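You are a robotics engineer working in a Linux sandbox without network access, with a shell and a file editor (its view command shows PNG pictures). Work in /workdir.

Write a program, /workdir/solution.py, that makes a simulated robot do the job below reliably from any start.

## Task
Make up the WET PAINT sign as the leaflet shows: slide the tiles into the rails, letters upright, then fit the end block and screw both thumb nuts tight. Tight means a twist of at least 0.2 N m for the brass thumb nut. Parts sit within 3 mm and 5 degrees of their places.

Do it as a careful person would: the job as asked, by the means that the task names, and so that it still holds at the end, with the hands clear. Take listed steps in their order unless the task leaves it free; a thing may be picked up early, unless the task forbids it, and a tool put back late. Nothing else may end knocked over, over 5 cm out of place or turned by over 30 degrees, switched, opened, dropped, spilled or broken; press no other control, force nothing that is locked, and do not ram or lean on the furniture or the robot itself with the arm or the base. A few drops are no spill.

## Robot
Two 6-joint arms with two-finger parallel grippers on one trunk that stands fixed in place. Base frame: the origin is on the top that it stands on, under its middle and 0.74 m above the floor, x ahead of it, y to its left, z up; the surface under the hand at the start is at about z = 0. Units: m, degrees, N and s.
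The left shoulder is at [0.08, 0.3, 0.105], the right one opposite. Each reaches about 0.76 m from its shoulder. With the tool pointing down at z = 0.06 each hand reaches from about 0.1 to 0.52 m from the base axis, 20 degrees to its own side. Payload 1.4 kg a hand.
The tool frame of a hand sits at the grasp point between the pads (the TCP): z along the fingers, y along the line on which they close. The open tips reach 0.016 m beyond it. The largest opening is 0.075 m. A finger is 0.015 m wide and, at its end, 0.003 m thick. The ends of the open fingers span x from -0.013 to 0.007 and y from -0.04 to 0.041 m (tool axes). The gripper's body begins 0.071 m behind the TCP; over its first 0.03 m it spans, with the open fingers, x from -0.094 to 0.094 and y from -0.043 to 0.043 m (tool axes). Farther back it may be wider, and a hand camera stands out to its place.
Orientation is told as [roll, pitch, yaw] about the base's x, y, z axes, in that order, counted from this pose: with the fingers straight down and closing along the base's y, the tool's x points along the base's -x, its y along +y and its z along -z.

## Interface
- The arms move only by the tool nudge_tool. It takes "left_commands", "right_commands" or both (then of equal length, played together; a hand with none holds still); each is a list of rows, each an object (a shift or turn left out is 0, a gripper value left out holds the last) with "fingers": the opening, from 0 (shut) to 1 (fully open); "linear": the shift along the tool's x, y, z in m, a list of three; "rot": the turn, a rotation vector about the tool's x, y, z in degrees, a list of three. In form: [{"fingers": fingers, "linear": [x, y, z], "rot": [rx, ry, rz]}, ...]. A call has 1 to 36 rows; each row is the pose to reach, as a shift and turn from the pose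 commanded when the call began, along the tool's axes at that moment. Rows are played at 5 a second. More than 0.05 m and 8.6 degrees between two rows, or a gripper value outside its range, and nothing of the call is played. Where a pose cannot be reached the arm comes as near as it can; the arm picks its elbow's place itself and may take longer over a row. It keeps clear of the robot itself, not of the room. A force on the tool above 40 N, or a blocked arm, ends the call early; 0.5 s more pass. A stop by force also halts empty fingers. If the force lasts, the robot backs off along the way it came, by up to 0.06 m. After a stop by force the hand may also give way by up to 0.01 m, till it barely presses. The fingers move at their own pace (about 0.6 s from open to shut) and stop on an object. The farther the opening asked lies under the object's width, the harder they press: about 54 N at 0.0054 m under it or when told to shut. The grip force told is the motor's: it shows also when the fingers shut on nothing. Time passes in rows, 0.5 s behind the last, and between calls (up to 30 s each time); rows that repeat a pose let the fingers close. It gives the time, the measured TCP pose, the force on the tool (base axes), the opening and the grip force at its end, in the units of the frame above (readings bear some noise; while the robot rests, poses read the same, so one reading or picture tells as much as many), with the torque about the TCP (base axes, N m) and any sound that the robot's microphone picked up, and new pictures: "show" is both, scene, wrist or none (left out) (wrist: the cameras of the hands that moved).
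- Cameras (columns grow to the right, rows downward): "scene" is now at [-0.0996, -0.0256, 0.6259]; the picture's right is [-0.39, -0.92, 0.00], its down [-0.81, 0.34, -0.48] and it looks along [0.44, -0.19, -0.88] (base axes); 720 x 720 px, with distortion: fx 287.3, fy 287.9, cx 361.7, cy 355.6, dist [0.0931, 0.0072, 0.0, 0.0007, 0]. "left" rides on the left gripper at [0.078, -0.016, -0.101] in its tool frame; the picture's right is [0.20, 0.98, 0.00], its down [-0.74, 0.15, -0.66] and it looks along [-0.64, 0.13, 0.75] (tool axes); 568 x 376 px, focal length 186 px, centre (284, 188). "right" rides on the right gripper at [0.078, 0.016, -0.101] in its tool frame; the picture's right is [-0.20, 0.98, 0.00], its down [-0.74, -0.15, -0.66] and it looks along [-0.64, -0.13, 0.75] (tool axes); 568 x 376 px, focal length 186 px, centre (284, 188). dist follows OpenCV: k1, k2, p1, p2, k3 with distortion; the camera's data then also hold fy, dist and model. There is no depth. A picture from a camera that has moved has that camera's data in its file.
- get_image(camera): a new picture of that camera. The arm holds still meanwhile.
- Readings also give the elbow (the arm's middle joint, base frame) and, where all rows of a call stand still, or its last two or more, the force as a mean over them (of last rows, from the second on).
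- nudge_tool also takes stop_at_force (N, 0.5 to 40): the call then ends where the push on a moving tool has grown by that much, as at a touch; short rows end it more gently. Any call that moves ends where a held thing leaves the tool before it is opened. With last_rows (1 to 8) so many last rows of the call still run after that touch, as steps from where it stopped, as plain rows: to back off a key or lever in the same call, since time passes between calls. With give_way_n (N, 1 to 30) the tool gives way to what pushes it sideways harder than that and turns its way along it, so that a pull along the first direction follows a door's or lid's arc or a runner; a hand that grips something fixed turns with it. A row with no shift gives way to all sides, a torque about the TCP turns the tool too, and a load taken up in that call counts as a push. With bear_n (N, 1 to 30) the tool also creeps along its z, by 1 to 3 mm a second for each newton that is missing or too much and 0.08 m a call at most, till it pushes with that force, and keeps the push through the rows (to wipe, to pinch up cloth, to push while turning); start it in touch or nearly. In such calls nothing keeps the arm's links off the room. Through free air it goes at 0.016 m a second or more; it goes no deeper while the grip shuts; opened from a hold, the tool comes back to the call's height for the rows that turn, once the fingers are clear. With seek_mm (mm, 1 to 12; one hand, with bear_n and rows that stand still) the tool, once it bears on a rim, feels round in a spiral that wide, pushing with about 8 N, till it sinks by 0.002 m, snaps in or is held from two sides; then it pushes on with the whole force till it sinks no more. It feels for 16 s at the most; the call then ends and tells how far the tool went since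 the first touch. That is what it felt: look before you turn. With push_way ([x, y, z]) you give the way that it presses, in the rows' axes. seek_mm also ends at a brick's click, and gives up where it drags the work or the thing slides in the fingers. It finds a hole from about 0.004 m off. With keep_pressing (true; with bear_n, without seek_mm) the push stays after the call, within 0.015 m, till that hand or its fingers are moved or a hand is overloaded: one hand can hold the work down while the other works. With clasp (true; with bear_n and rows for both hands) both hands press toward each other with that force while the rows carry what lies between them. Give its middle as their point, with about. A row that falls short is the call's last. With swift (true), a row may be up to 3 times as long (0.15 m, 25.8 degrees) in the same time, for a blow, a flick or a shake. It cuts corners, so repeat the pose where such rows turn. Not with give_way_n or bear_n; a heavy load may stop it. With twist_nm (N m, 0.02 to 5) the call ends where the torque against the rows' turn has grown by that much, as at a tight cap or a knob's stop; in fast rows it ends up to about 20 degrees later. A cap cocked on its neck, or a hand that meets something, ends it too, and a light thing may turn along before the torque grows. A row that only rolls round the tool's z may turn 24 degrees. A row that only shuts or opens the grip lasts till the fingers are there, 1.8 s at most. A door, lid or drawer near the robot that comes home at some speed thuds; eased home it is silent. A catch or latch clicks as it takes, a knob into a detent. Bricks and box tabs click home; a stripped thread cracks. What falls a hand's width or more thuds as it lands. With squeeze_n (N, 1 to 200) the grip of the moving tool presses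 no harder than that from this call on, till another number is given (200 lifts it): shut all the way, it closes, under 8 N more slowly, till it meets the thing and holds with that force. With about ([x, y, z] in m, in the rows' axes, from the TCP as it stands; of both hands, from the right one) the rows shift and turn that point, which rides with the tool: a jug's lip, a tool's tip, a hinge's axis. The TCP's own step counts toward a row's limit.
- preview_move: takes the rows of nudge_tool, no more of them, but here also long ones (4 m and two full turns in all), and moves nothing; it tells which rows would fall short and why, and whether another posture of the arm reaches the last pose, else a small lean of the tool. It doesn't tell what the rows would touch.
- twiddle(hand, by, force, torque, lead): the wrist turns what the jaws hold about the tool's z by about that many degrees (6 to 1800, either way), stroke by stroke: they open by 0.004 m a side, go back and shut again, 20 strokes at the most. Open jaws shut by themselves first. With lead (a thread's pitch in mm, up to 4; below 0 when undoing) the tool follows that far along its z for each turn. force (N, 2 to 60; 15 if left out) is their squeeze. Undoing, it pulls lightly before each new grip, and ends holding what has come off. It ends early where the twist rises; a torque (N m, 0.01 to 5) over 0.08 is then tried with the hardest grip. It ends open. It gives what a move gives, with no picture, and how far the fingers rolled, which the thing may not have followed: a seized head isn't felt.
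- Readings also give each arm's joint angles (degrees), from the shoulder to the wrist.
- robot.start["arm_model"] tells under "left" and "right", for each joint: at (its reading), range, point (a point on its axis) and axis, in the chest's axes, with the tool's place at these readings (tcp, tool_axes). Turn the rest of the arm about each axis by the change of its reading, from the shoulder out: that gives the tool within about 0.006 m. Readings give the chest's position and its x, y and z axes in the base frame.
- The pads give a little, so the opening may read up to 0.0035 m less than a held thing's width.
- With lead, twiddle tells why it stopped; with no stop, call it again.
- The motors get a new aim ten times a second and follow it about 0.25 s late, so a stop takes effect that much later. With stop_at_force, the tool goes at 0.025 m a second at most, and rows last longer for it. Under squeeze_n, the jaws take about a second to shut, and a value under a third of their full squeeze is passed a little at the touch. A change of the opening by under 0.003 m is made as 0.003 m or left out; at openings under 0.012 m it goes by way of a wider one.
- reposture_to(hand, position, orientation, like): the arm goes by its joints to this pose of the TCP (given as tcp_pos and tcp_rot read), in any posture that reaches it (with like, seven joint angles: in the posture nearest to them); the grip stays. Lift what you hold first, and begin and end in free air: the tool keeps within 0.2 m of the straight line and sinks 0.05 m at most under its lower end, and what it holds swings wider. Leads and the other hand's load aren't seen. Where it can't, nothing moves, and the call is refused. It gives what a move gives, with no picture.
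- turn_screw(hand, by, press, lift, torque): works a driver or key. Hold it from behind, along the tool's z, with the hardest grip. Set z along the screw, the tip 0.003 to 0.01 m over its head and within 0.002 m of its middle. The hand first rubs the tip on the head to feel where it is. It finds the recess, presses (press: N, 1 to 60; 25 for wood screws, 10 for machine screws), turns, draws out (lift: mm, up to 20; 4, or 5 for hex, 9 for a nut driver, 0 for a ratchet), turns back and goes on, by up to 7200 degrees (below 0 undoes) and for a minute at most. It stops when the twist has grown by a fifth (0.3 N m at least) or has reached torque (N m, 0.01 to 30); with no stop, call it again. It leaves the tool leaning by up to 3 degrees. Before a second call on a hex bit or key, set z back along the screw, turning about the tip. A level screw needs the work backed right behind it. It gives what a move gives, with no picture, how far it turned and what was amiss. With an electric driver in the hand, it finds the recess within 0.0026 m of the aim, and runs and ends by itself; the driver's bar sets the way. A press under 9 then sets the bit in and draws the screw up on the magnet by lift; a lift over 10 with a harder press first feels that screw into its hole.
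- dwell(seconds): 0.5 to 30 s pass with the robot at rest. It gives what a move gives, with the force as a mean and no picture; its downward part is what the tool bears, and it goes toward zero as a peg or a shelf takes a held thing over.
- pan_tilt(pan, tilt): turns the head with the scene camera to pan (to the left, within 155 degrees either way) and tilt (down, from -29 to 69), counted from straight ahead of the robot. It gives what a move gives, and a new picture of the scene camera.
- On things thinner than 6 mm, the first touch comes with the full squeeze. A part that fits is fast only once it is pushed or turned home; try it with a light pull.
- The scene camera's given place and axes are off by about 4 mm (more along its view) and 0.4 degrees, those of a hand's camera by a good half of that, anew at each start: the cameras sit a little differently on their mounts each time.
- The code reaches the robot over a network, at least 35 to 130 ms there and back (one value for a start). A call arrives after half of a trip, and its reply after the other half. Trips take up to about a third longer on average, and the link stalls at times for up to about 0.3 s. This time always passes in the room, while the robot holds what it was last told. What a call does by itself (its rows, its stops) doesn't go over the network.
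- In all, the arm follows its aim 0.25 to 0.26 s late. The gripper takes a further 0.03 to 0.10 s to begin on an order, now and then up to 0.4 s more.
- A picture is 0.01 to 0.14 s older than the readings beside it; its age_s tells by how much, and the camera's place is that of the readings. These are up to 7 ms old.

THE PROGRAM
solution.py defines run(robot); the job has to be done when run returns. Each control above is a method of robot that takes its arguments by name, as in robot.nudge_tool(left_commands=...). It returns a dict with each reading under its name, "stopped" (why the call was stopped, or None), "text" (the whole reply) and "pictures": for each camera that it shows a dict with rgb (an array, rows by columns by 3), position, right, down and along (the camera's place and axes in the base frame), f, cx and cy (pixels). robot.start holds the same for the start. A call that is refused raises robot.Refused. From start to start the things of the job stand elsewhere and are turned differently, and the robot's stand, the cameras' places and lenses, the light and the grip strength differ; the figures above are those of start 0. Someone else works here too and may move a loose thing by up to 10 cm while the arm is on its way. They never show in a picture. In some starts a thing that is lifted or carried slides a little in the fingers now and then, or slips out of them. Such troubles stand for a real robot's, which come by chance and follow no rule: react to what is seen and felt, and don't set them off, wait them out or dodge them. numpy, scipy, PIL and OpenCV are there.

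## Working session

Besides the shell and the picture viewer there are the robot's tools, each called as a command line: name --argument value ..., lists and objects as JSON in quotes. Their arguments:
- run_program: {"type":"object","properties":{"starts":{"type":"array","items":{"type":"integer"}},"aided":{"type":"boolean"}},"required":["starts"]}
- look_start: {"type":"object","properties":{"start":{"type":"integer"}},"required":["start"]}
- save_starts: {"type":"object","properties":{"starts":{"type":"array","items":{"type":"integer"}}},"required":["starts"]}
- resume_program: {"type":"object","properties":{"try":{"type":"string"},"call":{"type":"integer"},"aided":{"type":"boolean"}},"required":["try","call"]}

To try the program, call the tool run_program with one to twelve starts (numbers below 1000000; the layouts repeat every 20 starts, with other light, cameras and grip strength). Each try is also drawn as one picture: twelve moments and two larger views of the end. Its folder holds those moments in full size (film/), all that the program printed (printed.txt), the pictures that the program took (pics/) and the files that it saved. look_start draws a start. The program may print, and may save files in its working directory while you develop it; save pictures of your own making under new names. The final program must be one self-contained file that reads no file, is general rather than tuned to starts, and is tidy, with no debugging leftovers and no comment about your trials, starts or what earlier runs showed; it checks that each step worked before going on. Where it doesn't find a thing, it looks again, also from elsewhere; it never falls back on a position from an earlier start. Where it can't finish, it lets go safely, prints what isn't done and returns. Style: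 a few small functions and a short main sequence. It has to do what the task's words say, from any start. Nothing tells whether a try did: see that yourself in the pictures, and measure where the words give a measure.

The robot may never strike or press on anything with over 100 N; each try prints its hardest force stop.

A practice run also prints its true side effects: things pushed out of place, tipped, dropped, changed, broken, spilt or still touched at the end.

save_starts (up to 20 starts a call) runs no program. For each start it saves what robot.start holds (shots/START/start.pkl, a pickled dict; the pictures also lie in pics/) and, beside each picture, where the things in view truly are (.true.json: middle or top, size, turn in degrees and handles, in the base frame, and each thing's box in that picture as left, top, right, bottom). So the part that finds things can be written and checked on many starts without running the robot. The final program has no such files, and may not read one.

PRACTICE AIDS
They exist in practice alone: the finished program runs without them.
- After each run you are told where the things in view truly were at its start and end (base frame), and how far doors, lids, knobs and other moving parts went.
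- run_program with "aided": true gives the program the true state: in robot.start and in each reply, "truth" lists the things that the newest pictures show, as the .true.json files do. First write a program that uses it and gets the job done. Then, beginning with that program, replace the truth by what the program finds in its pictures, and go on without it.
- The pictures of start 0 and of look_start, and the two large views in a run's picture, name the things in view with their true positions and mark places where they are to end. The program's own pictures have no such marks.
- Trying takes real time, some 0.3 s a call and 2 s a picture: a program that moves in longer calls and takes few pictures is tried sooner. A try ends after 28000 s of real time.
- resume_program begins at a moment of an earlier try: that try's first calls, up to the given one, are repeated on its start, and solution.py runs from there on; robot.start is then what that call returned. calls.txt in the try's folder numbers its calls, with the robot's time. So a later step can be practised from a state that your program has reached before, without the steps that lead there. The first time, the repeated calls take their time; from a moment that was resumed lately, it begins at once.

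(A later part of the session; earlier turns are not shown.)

View /workdir/tmp/v.png

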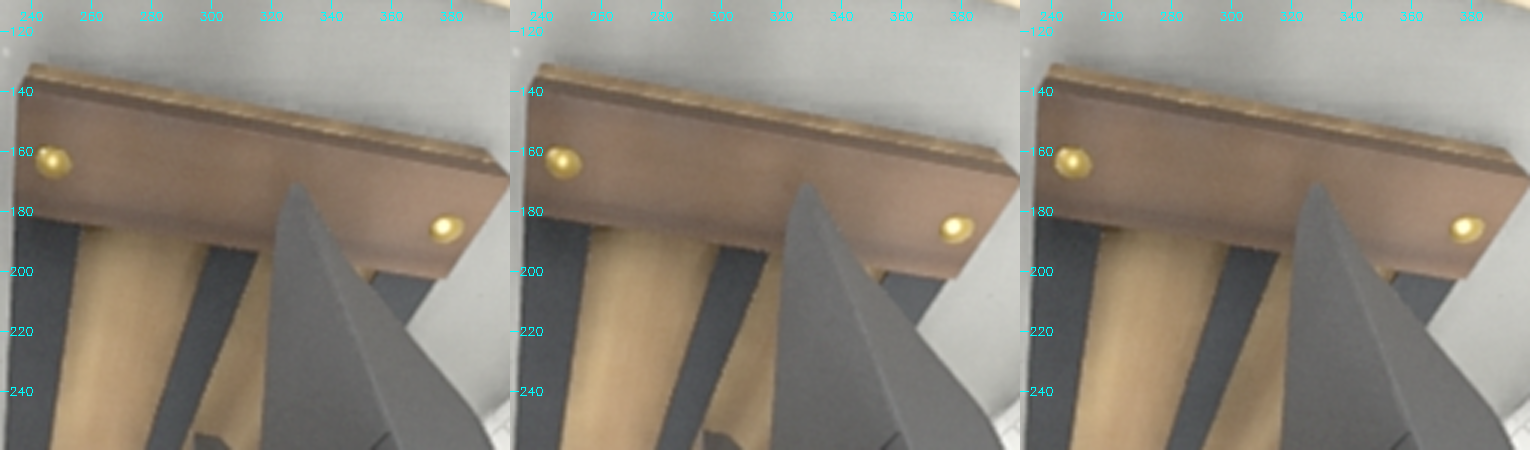

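```bash
cd /workdir && cat build.sh && cat src/a_geometry.py src/b_parts.py
```

```text
#!/bin/bash
cd /workdir/src; cat "$@" > ../solution.py
"""Makes up the WET PAINT sign: tiles into the rails, the end block onto its studs, the thumb nuts tight.

All poses are 4 x 4 matrices in the base frame. The parts are found with the scene camera and then
measured with the hand cameras, by laying their outlines on the edges of the picture. The same
measurements tell how far each hand truly is from where its motors say.
"""
import itertools

import cv2
import numpy as np
from scipy.spatial import ConvexHull
from scipy.spatial.transform import Rotation

MM = 0.001
inv = np.linalg.inv
norm = np.linalg.norm


class Trouble(Exception):
    """A step that did not work."""


# ---------------------------------------------------------------- poses

def frame(pos=(0, 0, 0), yaw=0.0, pitch=0.0, roll=0.0):
    T = np.eye(4)
    T[:3, :3] = Rotation.from_euler("xyz", [roll, pitch, yaw], degrees=True).as_matrix()
    T[:3, 3] = pos
    return T


def apply(T, points):
    return np.asarray(points) @ T[:3, :3].T + T[:3, 3]


def yaw_of(T):
    return np.degrees(np.arctan2(T[1, 0], T[0, 0]))


def tilt_of(T):
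    return np.degrees(np.arccos(min(1.0, T[2, 2])))


def wrap(degrees, period=360):
    return (degrees + period / 2) % period - period / 2


def nudged(T, twist):
    """T shifted by twist[:3] and turned about its own origin by twist[3:], along the base axes."""
    out = T.copy()
    out[:3, :3] = Rotation.from_rotvec(twist[3:]).as_matrix() @ T[:3, :3]
    out[:3, 3] += twist[:3]
    return out


def twist_between(A, B):
    return np.r_[B[:3, 3] - A[:3, 3], Rotation.from_matrix(B[:3, :3] @ A[:3, :3].T).as_rotvec()]


def raised(T, height):
    return frame((0, 0, height)) @ T


def spread(shift, height, tilt, yaw):
    """Standard deviations of a twist, from millimetres and degrees."""
    return np.r_[np.array([shift, shift, height]) * MM, np.radians([tilt, tilt, yaw])]


# ---------------------------------------------------------------- the parts (outlines in mm)

TABLE, WOOD, RAIL, BROWN, FACE, FLANK, RED, TRAY, BRASS, STEEL, HOLE, HAND = range(12)
COLOURS = np.array([(165, 165, 160), (195, 145, 85), (50, 52, 56), (80, 50, 35), (235, 235, 232), (165, 165, 160),
                    (185, 35, 40), (220, 190, 125), (200, 150, 40), (170, 170, 175), (30, 22, 16), (45, 45, 45)], float)
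DECK, RAIL_TOP, STUD_TOP, BLOCK_HEIGHT, TRAY_FLOOR = 13.0, 20.2, 38.0, 12.0, 4.0
STOP_X, RAIL_END, STUD_X, STUD_Y, ROW_Y, TILE_WIDTH = -111.6, 111.5, 137.3, 74.25, 36.1, 44.1
ROWS = (("*WET*", ROW_Y), ("PAINT", -ROW_Y))


def box(x0, x1, y0, y1):
    return [(x0, y0), (x1, y0), (x1, y1), (x0, y1)]


def disc(x, y, radius, corners=12):
    angles = np.arange(corners) * 2 * np.pi / corners
    return np.c_[x + radius * np.cos(angles), y + radius * np.sin(angles)]


def stroke(bottom_left, bottom_right, top_left, top_right):
    return [(bottom_left, -18.3), (bottom_right, -18.3), (top_right, 18.3), (top_left, 18.3)]


def stem(left, right):
    return stroke(left, right, left, right)


def with_mirror(*outlines):
    return list(outlines) + [[(-x, y) for x, y in outline] for outline in outlines]


GLYPHS = {
    "*": [[(0, 13.5), (-10.6, 0), (0, -13.5), (10.6, 0)]],
    "W": with_mirror(stroke(7.2, 11.5, 13.4, 18.7), stroke(5.2, 10, -1.2, 2.8)),
    "E": [stem(-15, -7.5), box(-15, 13.8, 12.8, 18.3), box(-15, 12.2, -2.8, 2.8), box(-15, 14.9, -18.3, -12.8)],
    "T": [stem(-3.6, 3.6), box(-15.3, 15.3, 12.8, 18.3)],
    "P": [stem(-15.1, -7.8), [(-8, 18.3), (5, 18.3), (10.5, 16.2), (14, 12.5), (4, 12.8), (-8, 12.8)],
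          [(4, 12.8), (14, 12.5), (15.2, 6.5), (7.9, 8.5)], [(7.9, 4.5), (7.9, 8.5), (15.2, 6.5), (13.6, 0), (4, 0.5)],
          [(-8, -5.3), (4, -5.3), (10, -3.5), (13.6, 0), (4, 0.5), (-8, 0.5)]],
    "A": with_mirror(stroke(9.2, 15.2, -1.2, 3.6)) + [box(-8, 8, -8.5, -3.4)],
    "I": [stem(-3.6, 3.6)],
    "N": with_mirror(stem(8.9, 15.4)) + [stroke(7.5, 15.4, -15.4, -7.5)],
}


def hull_planes(points):
    planes = ConvexHull(points).equations
    return planes[np.unique(planes.round(5), axis=0, return_index=True)[1]]


class Shape:
    """Convex prisms (outline, bottom, top, material of the top, of the sides) and points along their edges."""

    def __init__(self, prisms, step=3.0):
        self.prisms, self.solids, points, tangents = prisms, [], [], []
        for outline, z0, z1, top, side in prisms:
            low, high = (np.c_[outline, np.full(len(outline), z)] * MM for z in (z0, z1))
            self.solids.append((hull_planes(np.vstack([low, high])), top, side))
            edges = list(zip(high, np.roll(high, 1, 0)))
            edges += list(zip(low, np.roll(low, 1, 0))) if z1 - z0 > 0.5 else []
            edges += list(zip(low, high)) if z1 - z0 > 3 else []
            for a, b in edges:
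                count = max(1, int(norm(b - a) / MM / step))
                points += [a + (b - a) * (k + 0.5) / count for k in range(count)]
                tangents += [(b - a) / norm(b - a)] * count
        self.points, self.tangents = np.array(points), np.array(tangents)
        self.size = np.r_[2 * abs(self.points[:, :2]).max(0), self.points[:, 2].max()]


def board_shape():
    prisms = [(box(-161, 161, -88.2, 88.2), 0, DECK, WOOD, WOOD), (box(-161, STOP_X, -88.2, 88.2), DECK, 24.2, BROWN, BROWN)]
    x0, x1, x2, lead = STOP_X, RAIL_END - 9.2, RAIL_END, 3.2
    for mid, out, z0, z1 in ((6.4, 65.5, DECK, 17.5), (10.5, 61.8, 17.5, RAIL_TOP)):
        rails = [[(x0, -mid), (x1, -mid), (x2, lead - mid), (x2, mid - lead), (x1, mid), (x0, mid)]]
        rails += [[(x0, s * out), (x1, s * out), (x2, s * (out + lead)), (x2, s * 88.3), (x0, s * 88.3)] for s in (-1, 1)]
        prisms += [(rail, z0, z1, RAIL, RAIL) for rail in rails]
    return Shape(prisms + [(disc(STUD_X, s * STUD_Y, 2.8), DECK, STUD_TOP, STEEL, STEEL) for s in (-1, 1)], 4)


def tile_shape(glyph):
    return Shape([(box(-22.1, 22.1, -29.1, 29.1), 0, 3.4, FLANK, FLANK), (box(-22.1, 22.1, -24.1, 24.1), 3.4, 10.6, FACE, FLANK)]
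                 + [(outline, 10.6, 12.9, RED, RED) for outline in glyph], 2.5)


SHAPES = {letter: tile_shape(glyph) for letter, glyph in GLYPHS.items()}
SHAPES["board"] = board_shape()
SHAPES["block"] = Shape([(box(-24.2, 24.2, -88, 88), 0, BLOCK_HEIGHT, BROWN, BROWN)]
                        + [(disc(0, s * STUD_Y, 3.5), BLOCK_HEIGHT, BLOCK_HEIGHT + 0.05, HOLE, HOLE) for s in (-1, 1)])
SHAPES["nut"] = Shape([(disc(0, 0, 6.5), 0, 3.8, BRASS, BRASS), (disc(0, 0, 13.15, 32), 3.8, 13.8, BRASS, BRASS),
                       (disc(0, 0, 2.9), 13.8, 13.85, HOLE, HOLE)])
SHAPES["tray"] = Shape([(box(-115, 115, -140, 140), 0, TRAY_FLOOR, TRAY, TRAY)], 20)


class Thing:
    def __init__(self, kind, pose):
        self.kind, self.shape, self.pose = kind, SHAPES[kind], pose
        self.doubt = spread(5, 0.1, 0.05, 2)
        self.fitted = False
```

```bash
cd /workdir && cat src/c_vision.py src/e_arm.py
```

```text
# ---------------------------------------------------------------- measuring in a picture

def features(rgb):
    """Brightness and two colour ratios, so that steps between materials hardly depend on the light."""
    g = np.log(np.asarray(rgb, np.float32) + 25)
    return np.stack([0.5 * g.mean(-1), g[..., 0] - g[..., 1], g[..., 1] - g[..., 2]], -1)


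def sample(image, px):
    px = px.astype(np.float32)
    return cv2.remap(image, px[..., 0], px[..., 1], cv2.INTER_LINEAR, borderMode=cv2.BORDER_REPLICATE)


class View:
    """One picture with its camera; solids are the parts of the hand in front of it, in the camera's frame."""

    def __init__(self, picture):
        self.rgb = picture["rgb"].astype(np.float32)
        self.feat = features(cv2.GaussianBlur(self.rgb, (0, 0), 0.6))
        self.pose = frame(picture["position"])
        self.pose[:3, :3] = Rotation.from_matrix(np.array([picture[k] for k in ("right", "down", "along")]).T).as_matrix()
        self.focal = np.array([picture["f"], picture.get("fy", picture["f"])])
        self.centre = np.array([picture["cx"], picture["cy"]]) - 0.5
        self.dist = picture.get("dist", np.zeros(5))
        self.solids = []

    def project(self, points):
        q = apply(inv(self.pose), points)
        xy = q[..., :2] / np.maximum(q[..., 2:], 1e-3)
        x, y, r2 = xy[..., 0], xy[..., 1], np.minimum((xy ** 2).sum(-1), 9)
        k1, k2, p1, p2, k3 = self.dist
        skew = np.stack([2 * p1 * x * y + p2 * (r2 + 2 * x * x), p1 * (r2 + 2 * y * y) + 2 * p2 * x * y], -1)
        return (xy * (1 + r2 * (k1 + r2 * (k2 + r2 * k3)))[..., None] + skew) * self.focal + self.centre

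    def inside(self, px, margin=3):
        return ((px > margin) & (px < np.array(self.rgb.shape[1::-1]) - 1 - margin)).all(-1)

    def cast(self, targets, things):
        """Material met by the ray to each target, and at which share of the way."""
        depth, stuff = np.full(len(targets), np.inf), np.full(len(targets), TABLE)
        for T, solids in [(t.pose, t.shape.solids) for t in things] + [(self.pose, self.solids)]:
            origin, rays = apply(inv(T), self.pose[:3, 3]), (targets - self.pose[:3, 3]) @ T[:3, :3]
            for planes, top, side in solids:
                slope = rays @ planes[:, :3].T
                t = -(planes[:, :3] @ origin + planes[:, 3]) / np.where(slope == 0, 1e-12, slope)
                enter = np.where(slope < 0, t, -np.inf)
                near = enter.max(1)
                hit = (near < np.where(slope >= 0, t, np.inf).min(1)) & (near > 0) & (near < depth)
                depth[hit] = near[hit]
                stuff[hit] = np.where(planes[enter[hit].argmax(1), 2] > 0.9, top, side)
        return stuff, depth

    def contour(self, thing, scenery):
        """The thing's edge points that show here: their indices, normals and the colour step across them."""
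        points = apply(thing.pose, thing.shape.points)
        index = np.flatnonzero(self.inside(self.project(points)))
        points, tangents = points[index], thing.shape.tangents[index] @ thing.pose[:3, :3].T
        rays = points - self.pose[:3, 3]
        across = np.cross(rays, tangents)
        sine = norm(across, axis=1) / norm(rays, axis=1)
        across /= np.maximum(sine, 1e-6)[:, None] * self.focal[0]
        stuff, depth = (a.reshape(4, -1) for a in
                        self.cast(np.vstack([points + k * across for k in (-1.2, -0.05, 0.05, 1.2)]), scenery))
        step = features(COLOURS[stuff[3]]) - features(COLOURS[stuff[0]])
        good = (stuff[0] == stuff[1]) & (stuff[2] == stuff[3]) & (stuff != HAND).all(0) & (sine > 0.25)
        good &= (abs(depth[1:3].min(0) - 1) * norm(rays, axis=1) < 2 * MM) & (norm(step, axis=1) > 0.1)
        along = self.project(points[good] + 1e-5 * tangents[good]) - self.project(points[good])
        return index[good], np.c_[-along[:, 1], along[:, 0]] / norm(along, axis=1, keepdims=True), step[good]

    def edges(self, thing, scenery, reach):
        """For each contour point the best matching edge within reach pixels: index, pixel, normal, strength."""
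        index, normals, step = self.contour(thing, scenery)
        if len(index) == 0:
            return index, normals, normals, np.zeros(0)
        px, rows = self.project(apply(thing.pose, thing.shape.points[index])), np.arange(len(index))
        s = np.arange(-reach - 2, reach + 2.01, 0.5)
        grid, aside = px[:, None] + s[None, :, None] * normals[:, None], 0.8 * normals[:, None, ::-1] * [1, -1]
        feat, rgb = (sum(sample(image, grid + k * aside) for k in (-1, 0, 1)) / 3 for image in (self.feat, self.rgb))
        s, change, size = s[2:-2], feat[:, 4:] - feat[:, :-4], norm(step, axis=1, keepdims=True)
        match = np.einsum("nsc,nc->ns", change, step / size)
        score = match * np.maximum(match, 0) / (norm(change, axis=2) + 1e-6) / size
        best = (np.minimum(score, 0.6 + 0.3 * score) * np.exp(-0.4 * (s / reach) ** 2))[:, 2:-2].argmax(1) + 2
        change = rgb[:, 3:-1] - rgb[:, 1:-3]
        slope = np.einsum("nsc,nc->ns", change, change[rows, best])
        peak = np.clip(best + slope[rows[:, None], best[:, None] + np.arange(-2, 3)].argmax(1) - 2, 1, len(s) - 2)
        a, b, c = (slope[rows, peak + k] for k in (-1, 0, 1))
        offset = s[peak] + 0.5 * np.clip(0.5 * (a - c) / np.minimum(a - 2 * b + c, -1e-6), -1, 1)
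        return index, px + offset[:, None] * normals, normals, score[rows, best]

    def support(self, thing, scenery):
        """How many of the thing's edge points show here, and the share of them that lie on an edge."""
        index, target, normals, strength = self.edges(thing, scenery, 2)
        miss = ((target - self.project(apply(thing.pose, thing.shape.points[index]))) * normals).sum(1)
        return len(index), np.sum((abs(miss) < 1) & (strength > 0.15)) / max(len(index), 1)


def fit(view, view_doubt, things, scenery, reaches=(8, 5, 3, 2, 2)):
    """Moves the camera and the things, each within its doubt, till the outlines lie on the edges.

    Returns the covariance of all their twists, the camera's first.
    """
    movers = [view] + things
    before = [m.pose for m in movers]
    prior = np.concatenate([view_doubt] + [t.doubt for t in things]) ** -2.0
    for reach in reaches:
        found = [view.edges(thing, scenery, reach) for thing in things]
        for scale in (reach / 2, reach / 4, max(reach / 6, 0.4)):
            H, g = np.diag(prior), prior * np.concatenate([twist_between(m.pose, T) for m, T in zip(movers, before)])
            for k, (thing, (index, target, normals, strength)) in enumerate(zip(things, found), 1):
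                points = apply(thing.pose, thing.shape.points[index])
                px = view.project(points)
                miss = ((target - px) * normals).sum(1)
                slope = np.stack([((view.project(points + 1e-6 * e) - px) * normals).sum(1) for e in np.eye(3)], 1) / 1e-6
                J = np.zeros((len(miss), len(prior)))
                J[:, :6] = -np.c_[slope, np.cross(points - view.pose[:3, 3], slope)]
                J[:, 6 * k:6 * k + 6] = np.c_[slope, np.cross(points - thing.pose[:3, 3], slope)]
                weight = (np.clip(strength / 0.3, 0, 1) / (1 + (miss / scale) ** 2) / max(scale, 0.7)) ** 2
                H, g = H + J.T @ (J * weight[:, None]), g + J.T @ (weight * miss)
            for mover, twist in zip(movers, np.linalg.solve(H, g).reshape(-1, 6)):
                mover.pose = nudged(mover.pose, twist)
    return inv(H)


def line_up(view, things, scenery, span):
    """Turns the camera by up to span degrees, so that the outlines fall near their edges."""
    soft = cv2.GaussianBlur(view.feat, (0, 0), 2.0)
    slopes = np.dstack([cv2.Sobel(soft, -1, 1, 0, scale=0.7), cv2.Sobel(soft, -1, 0, 1, scale=0.7)])
    marks = [np.zeros((0, 9))]
    for thing in things:
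        index, normals, step = view.contour(thing, scenery)
        wanted = normals[:, :, None] * (step / (step ** 2).sum(1, keepdims=True))[:, None]
        marks.append(np.c_[apply(thing.pose, thing.shape.points[index]), wanted.reshape(-1, 6)])
    marks = np.vstack(marks)
    marks = marks[::len(marks) // 200 + 1]
    pans, rolls = np.arange(-span, span + 0.1, 0.8), np.arange(-(span // 4), span // 4 + 1) * 2.5
    turns = view.pose[:3, :3] @ Rotation.from_rotvec(list(itertools.product(pans, pans, rolls)), degrees=True).as_matrix()
    q = (marks[:, :3] - view.pose[:3, 3]) @ turns
    px = q[..., :2] / q[..., 2:] * view.focal + view.centre
    at = np.clip(px.round().astype(int), 0, np.array(view.rgb.shape[1::-1]) - 1)
    match = np.clip(np.einsum("rnc,nc->rn", slopes[at[..., 1], at[..., 0]], marks[:, 3:]), -0.2, 0.6)
    if len(marks):
        view.pose = view.pose.copy()
        view.pose[:3, :3] = turns[(match * view.inside(px)).sum(1).argmax()]


# ---------------------------------------------------------------- the arms

DOWN = np.diag([-1.0, 1, -1, 1])
JOINTS = [0, 1, 3, 4, 5, 6]
FULL_OPENING, FINGER_TIP = 75 * MM, 16 * MM


def hand_solids(tool_in_camera, opening):
    parts = [[(x, y, z) for x in (-40, 22) for y in (-48, 48) for z in (-69, -170)]]
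    for side in (-1, 1):
        rings = (((-8, 8), (-1.5, 4), 18), ((-24, 20), (-1.5, 24), -70))
        parts.append([(x, side * (opening / 2 / MM + y), z) for xs, ys, z in rings for x in xs for y in ys])
    return [(hull_planes(apply(tool_in_camera, np.array(part) * MM)), HAND, HAND) for part in parts]


class Arm:
    """One arm, moved in true poses: what its camera measures corrects what its motors read."""

    def __init__(self, robot, hand):
        self.robot, self.hand = robot, hand
        model, chest = robot.start["arm_model"][hand], np.array(robot.start["chest position"])
        self.zero, self.limits = np.radians(model["at"])[JOINTS], np.radians(model["range"])[JOINTS]
        self.points, self.axes = np.array(model["point"])[JOINTS] + chest, np.array(model["axis"])[JOINTS]
        self.axes /= norm(self.axes, axis=1, keepdims=True)
        self.tool = frame(np.array(model["tcp"]) + chest)
        self.tool[:3, :3] = Rotation.from_matrix(np.array(model["tool_axes"]).T).as_matrix()
        self.base = self.points[0, :2]
        self.offsets, self.offset_cov = np.zeros(6), np.diag(np.radians([1.2, 2, 2, 2.5, 2, 2.5]) ** 2)
        self.rest, self.rest_at = np.zeros(6), np.zeros(3)
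        self.held, self.grip = None, None
        self.aim = None
        self.take(robot.start)

    def take(self, reply):
        """Notes a reply's readings."""
        roll, pitch, yaw = reply[self.hand + "_tcp_rot"]
        self.reply, self.read = reply, frame(reply[self.hand + "_tcp_pos"], yaw, pitch, roll) @ DOWN
        self.opening = reply[self.hand + "_grip_width"]
        self.joints = self.inverse(self.read, np.radians(reply[self.hand + "_joint angles"])[JOINTS])[0]
        if self.aim is None or reply["stopped"]:
            self.aim = self.read
        self.carry()

    def carry(self):
        if self.held:
            self.held.pose = self.pose @ inv(self.grip)

    def forward(self, joints):
        """Tool pose and Jacobian at these joint angles."""
        T, points, axes = np.eye(4), np.zeros((6, 3)), np.zeros((6, 3))
        for k, R in enumerate(Rotation.from_rotvec(self.axes * (joints - self.zero)[:, None]).as_matrix()):
            points[k], axes[k] = apply(T, self.points[k]), T[:3, :3] @ self.axes[k]
            T[:3, 3], T[:3, :3] = points[k] - T[:3, :3] @ R @ self.points[k], T[:3, :3] @ R
        T = T @ self.tool
        return T, np.vstack([np.cross(axes, T[:3, 3] - points).T, axes.T])

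    def inverse(self, T, joints):
        """Joint angles near the given ones for a tool pose, and whether they reach it."""
        for _ in range(25):
            there, J = self.forward(joints)
            miss = twist_between(there, T)
            if abs(miss).max() < 1e-6:
                return joints, True
            step = np.linalg.solve(J.T @ J + 1e-6 * np.eye(6), J.T @ miss)
            joints = joints + step * min(1, 0.5 / abs(step).max())
        return joints, False

    def rest_near(self, T):
        """The part of the last measured error that the joint offsets leave, fading with distance."""
        return self.rest * np.exp(-(norm(T[:3, 3] - self.rest_at) / 0.25) ** 2)

    @property
    def pose(self):
        T = self.forward(self.joints + self.offsets)[0]
        return nudged(T, self.rest_near(T))

    def learn(self, pose, cov):
        """Takes a measured true pose of the tool, with the covariance of its twist."""
        T, J = self.forward(self.joints + self.offsets)
        gain = self.offset_cov @ J.T @ inv(J @ self.offset_cov @ J.T + cov + np.diag(spread(4, 2, 0.4, 0.8) ** 2))
        self.offsets = self.offsets + gain @ twist_between(T, pose)
        self.offset_cov = (np.eye(6) - gain @ J) @ self.offset_cov + np.eye(6) * np.radians(0.05) ** 2
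        T = self.forward(self.joints + self.offsets)[0]
        self.rest, self.rest_at = twist_between(T, pose), T[:3, 3]
        self.carry()

    def doubt(self):
        J = self.forward(self.joints)[1]
        return np.sqrt(np.diag(J @ self.offset_cov @ J.T) + spread(3, 2, 0.5, 1) ** 2)

    def solve(self, T, margin=1.0):
        """Joint angles, as read, that truly bring the tool to T; None where it is out of reach."""
        x, y = T[:2, 3] - self.base
        swing = np.degrees(np.arctan2(y, x))
        signs = np.sign([self.axes[0, 2], self.axes[5, 2]])
        guess = np.radians([swing * signs[0], 15, 100, 65, 90, wrap(yaw_of(T @ DOWN) - swing) * signs[1]])
        joints, reached = self.inverse(nudged(T, -self.rest_near(T)), guess)
        joints = joints - self.offsets
        room = min((joints - self.limits[:, 0]).min(), (self.limits[:, 1] - joints).min(), joints[2] - np.radians(20))
        return joints if reached and room > np.radians(margin) else None

    def leaned(self, T):
        """T, or T leaned outward about the finger tips as far as its reach asks."""
        x, y = (T[:2, 3] - self.base) / norm(T[:2, 3] - self.base)
        for lean in range(0, 50, 3):
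            turned = nudged(T, np.r_[0, 0, 0, np.radians(lean) * np.array([y, -x, 0])])
            turned[:3, 3] += FINGER_TIP * (T[:3, 2] - turned[:3, 2])
            if self.solve(turned, 2.5) is not None:
                return turned
        raise Trouble(f"the {self.hand} hand cannot reach {T[:3, 3].round(2)}")

    def row(self, aim):
        step = twist_between(np.eye(4), inv(self.aim) @ aim)
        return {"linear": step[:3].tolist(), "rot": np.degrees(step[3:]).tolist()}

    def play(self, aims, opening=None, **options):
        """Commands a list of poses, as read; raises Trouble if a held thing is lost on the way."""
        for first in range(0, len(aims), 34):
            part = aims[first:first + 34]
            rows = [self.row(aim) for aim in part]
            if opening is not None:
                rows = [dict(row, fingers=float(np.clip(opening / FULL_OPENING, 0, 1))) for row in rows]
            reply = self.robot.nudge_tool(**{self.hand + "_commands": rows}, **options)
            self.aim = None if "out of reach" in reply["text"] else part[-1]
            self.take(reply)
            if reply["stopped"]:
                return reply["stopped"]
        return None

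    def line(self, goal, step=20 * MM, **options):
        """Moves the tool straight to a true pose."""
        start = self.pose
        twist = twist_between(start, goal)
        count = int(max(norm(twist[:3]) / step, np.degrees(norm(twist[3:])) / 6)) + 1
        path = [self.solve(nudged(start, twist * k / count), 0) for k in range(1, count + 1)]
        if path[-1] is None:
            raise Trouble(f"the {self.hand} hand cannot reach {goal[:3, 3].round(2)}")
        return self.play(self.paced([q for q in path if q is not None]), **options)

    def paced(self, path):
        """Poses, as read, along a path of joint angles, close enough to each other to be rows."""
        aims, last = [], self.inverse(self.aim, self.joints)[0]
        for joints in path:
            twist = twist_between(self.forward(last)[0], self.forward(joints)[0])
            count = int(max(norm(twist[:3]) / 0.035, np.degrees(norm(twist[3:])) / 7, np.degrees(abs(joints - last).max()) / 9)) + 1
            aims += [self.forward(last + (joints - last) * k / count)[0] for k in range(1, count + 1)]
            last = joints
        return aims

    def settle(self, goal, within, tries=8):
        """Creeps to a true pose against the joints' friction; returns the twist that is left."""
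        for attempt in range(tries + 1):
            miss = twist_between(self.pose, goal)
            if attempt == tries or (abs(miss) <= within).all():
                return miss
            joints = self.solve(goal, -1)
            if joints is None:
                return miss
            fix = twist_between(self.read, self.forward(joints)[0])
            lead = twist_between(self.read, self.aim) + fix
            self.play([nudged(self.read, np.clip(lead, -spread(7, 6, 2.5, 2.5), spread(7, 6, 2.5, 2.5)))])

    def fingers(self, opening, **options):
        return self.play([self.aim], opening, **options)

    def travel(self, goal, height, **options):
        """Swings round the arm's base to a true pose, with the tool at least at this height on the way."""
        def polar(T):
            x, y = T[:2, 3] - self.base
            swing = np.degrees(np.arctan2(y, x))
            return np.array([swing, np.hypot(x, y), max(T[2, 3], height), wrap(yaw_of(T @ DOWN) - swing)])

        def lean(T):
            return Rotation.from_matrix((frame(yaw=-yaw_of(T @ DOWN)) @ T @ DOWN)[:3, :3]).as_rotvec()

        start = self.pose
        a, b = polar(start), polar(goal)
        count = int(max(abs(b - a) / [4, 0.03, 0.03, 12])) + 1
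        path = []
        for share in np.linspace(0, 1, count + 1):
            swing, radius, z, roll = a + (b - a) * share
            turn = nudged(np.eye(4), np.r_[0, 0, 0, lean(start) * (1 - share) + lean(goal) * share])
            T = frame((*self.base, z), swing) @ frame((radius, 0, 0), roll) @ turn @ DOWN
            path.append(self.solve(self.leaned(T), 0))
        last = self.solve(goal, 0)
        if last is None:
            raise Trouble(f"the {self.hand} hand cannot reach {goal[:3, 3].round(2)}")
        return self.play(self.paced(path + [last]), **options)

    def view(self):
        """A new picture from the hand's camera, placed where the camera is believed to be."""
        view = View(self.robot.get_image(camera=self.hand)["pictures"][self.hand])
        view.mount = inv(self.read) @ view.pose
        view.pose = self.pose @ view.mount
        view.solids = hand_solids(inv(view.mount), self.opening)
        return view
```

```bash
cd /workdir && cat src/x_exp.py src/y_quiet.py tmp/o.py tmp/crop.py tmp/v.py; ls runs; tail -30 runs/008_start13/calls.txt
```

```text
import pickle
np.set_printoptions(precision=1,suppress=True,linewidth=200)
N=[0]
def fmt(t): return np.r_[t[:3]*1000,np.degrees(t[3:])]
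def overlay(view,things,scenery,sc=2):
    im=cv2.resize(view.rgb[:,:,::-1].astype(np.uint8),None,fx=sc,fy=sc,interpolation=cv2.INTER_CUBIC)
    for t in things:
        idx,tg,n,st=view.edges(t,scenery,2); px=view.project(apply(t.pose,t.shape.points[idx])); off=((tg-px)*n).sum(1)
        for p,o,s in zip(px,off,st):
            x,y=((p+.5)*sc-.5).round().astype(int); im[y,x]=(0,255,0) if abs(o)<1 and s>.15 else (255,0,255)
    return im
def look(arm,things,tag=''):
    v=arm.view(); d=arm.doubt()
    near=[t for t in things if norm(t.pose[:2,3]-v.pose[:2,3])<.3+t.shape.size.max()/2]
    free=[t for t in near if t.kind!='tray' and t is not arm.held]
    if arm.held:
        arm.held.doubt=spread(2,2,2,2); fit(v,spread(1e-3,1e-3,1e-4,1e-4),[arm.held],near,(5,3,2,2))
        old=arm.grip; arm.grip=inv(arm.held.pose)@arm.pose
        print('  held',fmt(twist_between(inv(old),inv(arm.grip))),np.round(v.support(arm.held,near),2).tolist())
        v.solids=v.solids+[(np.c_[p[:,:3]@(inv(v.pose)@arm.held.pose)[:3,:3].T,p[:,3]-1e-3+p[:,:3]@(inv(arm.held.pose)@v.pose)[:3,3]],HAND,HAND) for p,_,_ in arm.held.shape.solids[:2]]
        near=[t for t in near if t is not arm.held]
    p0=arm.pose
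    if np.degrees(d[3:]).max()>1.5: line_up(v,free,near,10)
    cov=fit(v,d*[2,2,2,1,1,1],free,near)
    arm.learn(v.pose@inv(v.mount),cov[:6,:6])
    N[0]+=1
    print(N[0],tag,'corr',fmt(twist_between(p0,arm.pose)),' '.join('%s:%d/%.2f'%(t.kind,*v.support(t,near)) for t in free if v.support(t,near)[0]>20 and (v.support(t,near)[1]<.7 or t.kind=='board')))
    v.solids=v.solids[:3]
    cv2.imwrite('o%02d.jpg'%N[0],overlay(v,free+([arm.held] if arm.held else []),near+([arm.held] if arm.held else [])))
    for t in free: t.doubt=spread(1.5,.1,.05,1)
def grasp(flip,lean=0,clear=3.5*MM):
    return frame((0,0,clear),90+180*flip,-lean)@frame((0,0,FINGER_TIP))@DOWN
def pick(arm,things,t,G,clear):
    w=t.shape.size[0]
    arm.travel(arm.leaned(raised(t.pose@G,.035)),.07,opening=w+.014); look(arm,things,'hover')
    arm.line(raised(t.pose@G,.016)); look(arm,things,'hover2')
    arm.line(t.pose@G); arm.settle(t.pose@G,spread(1,.7,.7,.7)); look(arm,things,'at')
    print('miss',fmt(arm.settle(t.pose@G,spread(.7,.7,.7,.7))))
    arm.fingers(0); print('grip',arm.opening,arm.reply[arm.hand+'_grip_force'],fmt(twist_between(arm.pose,t.pose@G)))
    arm.held,arm.grip=t,inv(t.pose)@arm.pose
    print(arm.line(raised(arm.pose,.02))); look(arm,things,'lifted')
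def run(robot):
    things=[]
    for x in robot.start['truth']:
        n=x['name']
        k='board' if 'board' in n else 'tray' if 'tray' in n else 'block' if n=='end block' else 'nut' if 'nut' in n else ('*' if 'diamond' in n else n.split()[1].upper()) if 'tile' in n else None
        if k: things.append(Thing(k,frame((*x['centre'][:2],x['foot_top_z'][0]),x['yaw'])))
    board=things[0]
    arm=Arm(robot,'right')
    def get(k): return [t for t in things if t.kind==k and t.pose[1,3]<0 and not t.fitted][0]
    def tr(name): print('   truth',[(x['centre'],x['yaw'],x['tilt'],x['foot_top_z']) for x in robot.get_image(camera='right')['truth'] if name in x['name']])
    left=Arm(robot,'left'); left.travel(frame((.3,.06,.09),-90)@DOWN,.1)
    LOG=[]
    for yaw,op in ((0,.075),(90,.075),(90,.03),(90,0),(0,0)):
        arm.travel(frame((.33,-.06,.06),yaw)@DOWN,.07,opening=op); arm.fingers(op); LOG.append(('left',robot.get_image(camera='left'))); LOG.append(('right',robot.get_image(camera='right')))
    pickle.dump(LOG,open('log.pkl','wb'))
    left.travel(frame((.3,.35,.09),0)@DOWN,.1)
    for k in '*A':
        t=get(k); G=grasp(0); pick(arm,things,t,G,0)
        def at(x,z=0): return board.pose@frame(np.array([x,ROW_Y,DECK+z])*MM)
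        arm.travel(raised(at(137)@arm.grip,.025),.07); look(arm,things,'apron')
        arm.line(at(137,3)@arm.grip); look(arm,things,'low')
        print('miss',fmt(arm.settle(at(137,1)@arm.grip,spread(.6,.6,.6,.6))))
        print('force',arm.reply['right_contact_force'])
        G=arm.grip; arm.held=None; arm.fingers(.0475); t.pose=at(137); t.doubt=spread(2,.5,.05,2)
        print(arm.opening); look(arm,things,'released'); print(fmt(twist_between(at(137),t.pose)))
        print(arm.line(at(76)@G,step=.006),arm.reply['right_contact_force'],fmt(twist_between(arm.pose,at(76)@G)))
        for u in things:
            if u.fitted: u.pose=at(76-52); u.doubt=spread(4,.5,.05,2)
        t.pose=at(78); t.doubt=spread(3,.5,.05,2); t.fitted=True
        arm.line(at(77.5)@G); arm.line(at(77.5,30)@G); look(arm,things,'slid')
        print([fmt(twist_between(np.eye(4),inv(board.pose)@u.pose)) for u in things if u.fitted]); tr('diamond'); tr('board')
    t=get('block'); G=grasp(0); pick(arm,things,t,G,0)
    def at(z): return board.pose@frame(np.array([STUD_X,0,z])*MM)
    arm.travel(at(50)@arm.grip,.075); look(arm,things,'over studs')
    arm.line(at(41)@arm.grip)
    for k in range(2):
        look(arm,things,'studs'); print('miss',fmt(arm.settle(at(40)@arm.grip,spread(.3,1,.7,.2),14)))
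    for z in (36,33,28,22,14):
        print(z,arm.line(at(z)@arm.grip,step=.003),arm.reply['right_contact_force'],fmt(twist_between(at(z)@arm.grip,arm.pose)))
        if z==33: look(arm,things,'on studs')
    look(arm,things,'down'); print(fmt(twist_between(at(DECK),t.pose)))
    G=arm.grip; arm.held=None; arm.fingers(.056); t.pose=at(DECK); t.doubt=spread(1,3,.5,1)
    arm.line(raised(arm.pose,.04)); look(arm,things,'block'); print(fmt(twist_between(at(DECK),t.pose))); tr('end block'); tr('board')
    t=[u for u in things if u.kind=='nut'][0]; t.pose=frame(t.pose[:3,3],-90); t.doubt=spread(3,.1,.05,.01)
    G=grasp(0,0,4*MM); pick(arm,things,t,G,0)
    def at(z): return frame(apply(board.pose,np.array([STUD_X,STUD_Y,z])*MM),-90)
    arm.travel(at(50)@arm.grip,.075); look(arm,things,'over stud')
    arm.line(at(41)@arm.grip)
    for k in range(2):
        look(arm,things,'stud'); print('miss',fmt(arm.settle(at(40)@arm.grip,spread(.3,1,.7,2),14)))
    for z in (37,35,33):
        print(z,arm.line(at(z)@arm.grip,step=.003),arm.reply['right_contact_force'],fmt(twist_between(at(z)@arm.grip,arm.pose)))
    look(arm,things,'on stud'); tr('nut')
    arm.held=None
    for k in range(4):
        r=robot.twiddle(hand='right',by=720,force=15,torque=.3,lead=1.0); arm.aim=None; arm.take(r)
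        print(r['stopped'],r['time'],[l for l in r['text'].split('\n') if not l.startswith(('left_','right_','chest','head','time'))],fmt(twist_between(at(33)@arm.grip,arm.pose))); tr('nut'); tr('board')

    import builtins

_run=run
def run(robot):
    import contextlib,traceback
    with open('out.txt','w') as f, contextlib.redirect_stdout(f):
        try: _run(robot)
        except Exception: traceback.print_exc(file=f)
import cv2,sys,numpy as np,glob
run=glob.glob(f'/workdir/runs/{sys.argv[1]}*')[0]; sc=float(sys.argv[2]); nc=int(sys.argv[3]); ims=[]; crop=None
for a in sys.argv[4:]:
    if ',' in a: crop=[int(v)*2 for v in a.split(',')]; continue
    im=cv2.imread(sorted(glob.glob(f'{run}/o{int(a):02d}.*')+glob.glob(f'{run}/o{int(a):03d}.*'))[0])
    if crop: im=im[crop[1]:crop[1]+crop[3],crop[0]:crop[0]+crop[2]]
    im=cv2.resize(im,None,fx=sc,fy=sc,interpolation=cv2.INTER_AREA if sc<1 else cv2.INTER_NEAREST); cv2.putText(im,a,(5,22),0,0.7,(0,255,255),2); ims.append(im)
while len(ims)%nc: ims.append(ims[0]*0)
cv2.imwrite('/workdir/tmp/v.png',np.vstack([np.hstack(ims[k:k+nc]) for k in range(0,len(ims),nc)]))
import pickle, cv2, numpy as np, sys
# usage: log scale ncol i:x0,y0,w,h ...
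L=pickle.load(open(sys.argv[1],'rb'))
sc=float(sys.argv[2]); nc=int(sys.argv[3]); g=1
ims=[]
for a in sys.argv[4:]:
    if a.startswith('g'): g=float(a[1:]); continue
    i,b=a.split(':'); x,y,w,hh=map(int,b.split(','))
    h,r=L[int(i)]; im=r['pictures'][h]['rgb'][y:y+hh,x:x+w,::-1].copy()
    im=(255*(im/255.)**g).astype(np.uint8)
    im=cv2.resize(im,None,fx=sc,fy=sc,interpolation=cv2.INTER_CUBIC)
    for k in range((x+19)//20*20,x+w,20): cv2.line(im,(int((k-x+.5)*sc),0),(int((k-x+.5)*sc),8),(255,255,0)); cv2.putText(im,str(k),(int((k-x+.5)*sc)-12,20),0,0.4,(255,255,0))
    for k in range((y+19)//20*20,y+hh,20): cv2.line(im,(0,int((k-y+.5)*sc)),(8,int((k-y+.5)*sc)),(255,255,0)); cv2.putText(im,str(k),(9,int((k-y+.5)*sc)+4),0,0.4,(255,255,0))
    ims.append(im)
while len(ims)%nc: ims.append(ims[0]*0)
cv2.imwrite('tmp/v.png',np.vstack([np.hstack(ims[k:k+nc]) for k in range(0,len(ims),nc)]))
import pickle, cv2, numpy as np, sys
L=pickle.load(open(sys.argv[1],'rb'))
idx=[int(a) for a in sys.argv[4:]]
sc=float(sys.argv[2]); nc=int(sys.argv[3])
ims=[]
for i in idx:
    h,r=L[i]; im=r['pictures'][h]['rgb'][:,:,::-1].copy()
    im=cv2.resize(im,None,fx=sc,fy=sc,interpolation=cv2.INTER_CUBIC); cv2.putText(im,str(i),(5,25),0,0.9,(0,255,255),2); ims.append(im)
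while len(ims)%nc: ims.append(ims[0]*0)
cv2.imwrite('tmp/v.png',np.vstack([np.hstack(ims[k:k+nc]) for k in range(0,len(ims),nc)]))
002_start1
003_start3
004_start10
004_start13
005_start4
006_start4
007_start13
008_start13
157 144.6 s nudge_tool
158 145.4 s nudge_tool
159 146.1 s nudge_tool
160 146.9 s nudge_tool
161 146.9 s get_image
162 148.5 s nudge_tool
163 149.3 s nudge_tool
164 150.1 s nudge_tool
165 150.9 s nudge_tool
166 151.6 s nudge_tool
167 152.4 s nudge_tool
168 153.1 s nudge_tool
169 153.9 s nudge_tool
170 154.7 s nudge_tool
171 155.7 s nudge_tool
172 156.6 s nudge_tool
173 156.7 s get_image
174 157.6 s get_image
175 218.6 s twiddle
176 218.6 s get_image
177 218.7 s get_image
178 286.7 s twiddle
179 286.8 s get_image
180 286.8 s get_image
181 360.8 s twiddle
182 360.8 s get_image
183 360.9 s get_image
184 437.2 s twiddle
185 437.3 s get_image
186 437.3 s get_image
```

```bash
cd /workdir && tail -32 runs/008_start13/out.txt | cut -c1-420; ls runs/008_start13 | head -60
```

```text
29 at corr [ 0.7  0.3 -0.4 -0.  -0.   0. ] board:262/0.90
miss [ 0.4  0.3  0.2 -0.2  0.2 -0.1]
grip 0.0253 53.4 [ 0.8 -0.1  0.  -0.4  0.  -0.2]
None
  held [ 0.3  0.  -0.2  0.  -0.2 -0. ] [30.0, 0.6]
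30 lifted corr [ 0.4 -0.   0.   0.  -0.2 -0.2] board:310/0.92
  held [0.  0.1 0.1 0.1 0.2 0. ] [30.0, 0.83]
31 over stud corr [-2.7  2.5 -5.7  0.   0.3  0.1] board:93/0.97 block:56/0.64
  held [ 0.5 -0.1 -0.3  0.1  0.1  0. ] [28.0, 1.0]
32 stud corr [-0.3  0.  -0.3  0.1  0.1 -0. ] board:86/0.97 block:63/0.70
miss [ 0.3  0.  -0.6  0.   0.2 -0.1]
  held [-0.2  0.2 -0.2  0.   0.2  0. ] [27.0, 0.74]
33 stud corr [ 0.2 -0.9 -0.   0.  -0.1 -0.1] board:84/0.96 block:67/0.67
miss [0.3 0.  0.6 0.1 0.1 0. ]
37 None [7.7, 2.4, 2.7] [ 0.8 -1.2  0.6 -0.2 -0.1 -0.3]
35 None [2.4, 0.4, 1.6] [ 0.5  0.1  2.2 -0.1  0.  -0.1]
33 None [5.0, 1.5, 2.2] [ 0.2 -0.6  3.8  0.   0.1 -0.2]
  held [0.5 0.1 0.1 0.1 0.1 0. ] [30.0, 1.0]
34 on stud corr [-0.2  0.5  0.1 -0.   0.1  0.1] board:85/0.96 block:66/0.68
   truth [([0.432, -0.228, 0.044], 44.0, 0, [0.036, 0.051])]
None 218.6 ['fingers rolled: 93.0', 'strokes: 5'] [   0.1    2.5  -10.1    1.     2.1 -115.1]
   truth [([0.432, -0.227, 0.039], -44.0, 0, [0.032, 0.046])]
   truth [([0.352, -0.094, 0.019], -88.0, 0, [0.0, 0.038])]
None 286.7 ['fingers rolled: 3.0', 'strokes: 3'] [  -1.7    1.    -9.8    0.5    2.2 -115.2]
   truth [([0.431, -0.227, 0.039], -43.0, 0, [0.032, 0.046])]
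   truth [([0.352, -0.094, 0.019], -88.0, 0, [0.0, 0.038])]
None 360.8 ['fingers rolled: 3.0', 'strokes: 3'] [  -3.    -3.1   -9.5    1.     2.3 -116. ]
   truth [([0.431, -0.227, 0.039], -41.0, 0, [0.032, 0.046])]
   truth [([0.352, -0.094, 0.019], -88.0, 0, [0.0, 0.038])]
None 437.2 ['fingers rolled: 3.0', 'strokes: 3'] [  -5.    -5.2   -5.1    1.6    0.8 -110. ]
   truth [([0.431, -0.228, 0.039], -43.0, 0, [0.032, 0.046])]
   truth [([0.352, -0.094, 0.019], -88.0, 0, [0.0, 0.038])]
calls.txt
film
film.png
log.pkl
o01.jpg
o02.jpg
o03.jpg
o04.jpg
o05.jpg
o06.jpg
o07.jpg
o08.jpg
o09.jpg
o10.jpg
o11.jpg
o12.jpg
o13.jpg
o14.jpg
o15.jpg
o16.jpg
o17.jpg
o18.jpg
o19.jpg
o20.jpg
o21.jpg
o22.jpg
o23.jpg
o24.jpg
o25.jpg
o26.jpg
o27.jpg
o28.jpg
o29.jpg
o30.jpg
o31.jpg
o32.jpg
o33.jpg
o34.jpg
out.txt
pics
printed.txt
solution.py
```

```bash
cd /workdir && cat runs/008_start13/printed.txt | cut -c1-600 | head -40; ls runs/008_start13/pics | tail -20; ls runs/008_start13/film
```

```text
198_right.json
198_right.png
199_right.json
199_right.png
202_right.json
202_right.png
203_right.json
203_right.png
206_right.json
206_right.png
207_right.json
207_right.png
210_right.json
210_right.png
211_right.json
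211_right.png
214_right.json
214_right.png
215_right.json
215_right.png
00_0s.png
01_16s.png
02_27s.png
03_48s.png
04_64s.png
05_81s.png
06_93s.png
07_110s.png
08_130s.png
09_152s.png
10_287s.png
11_437s.png
```

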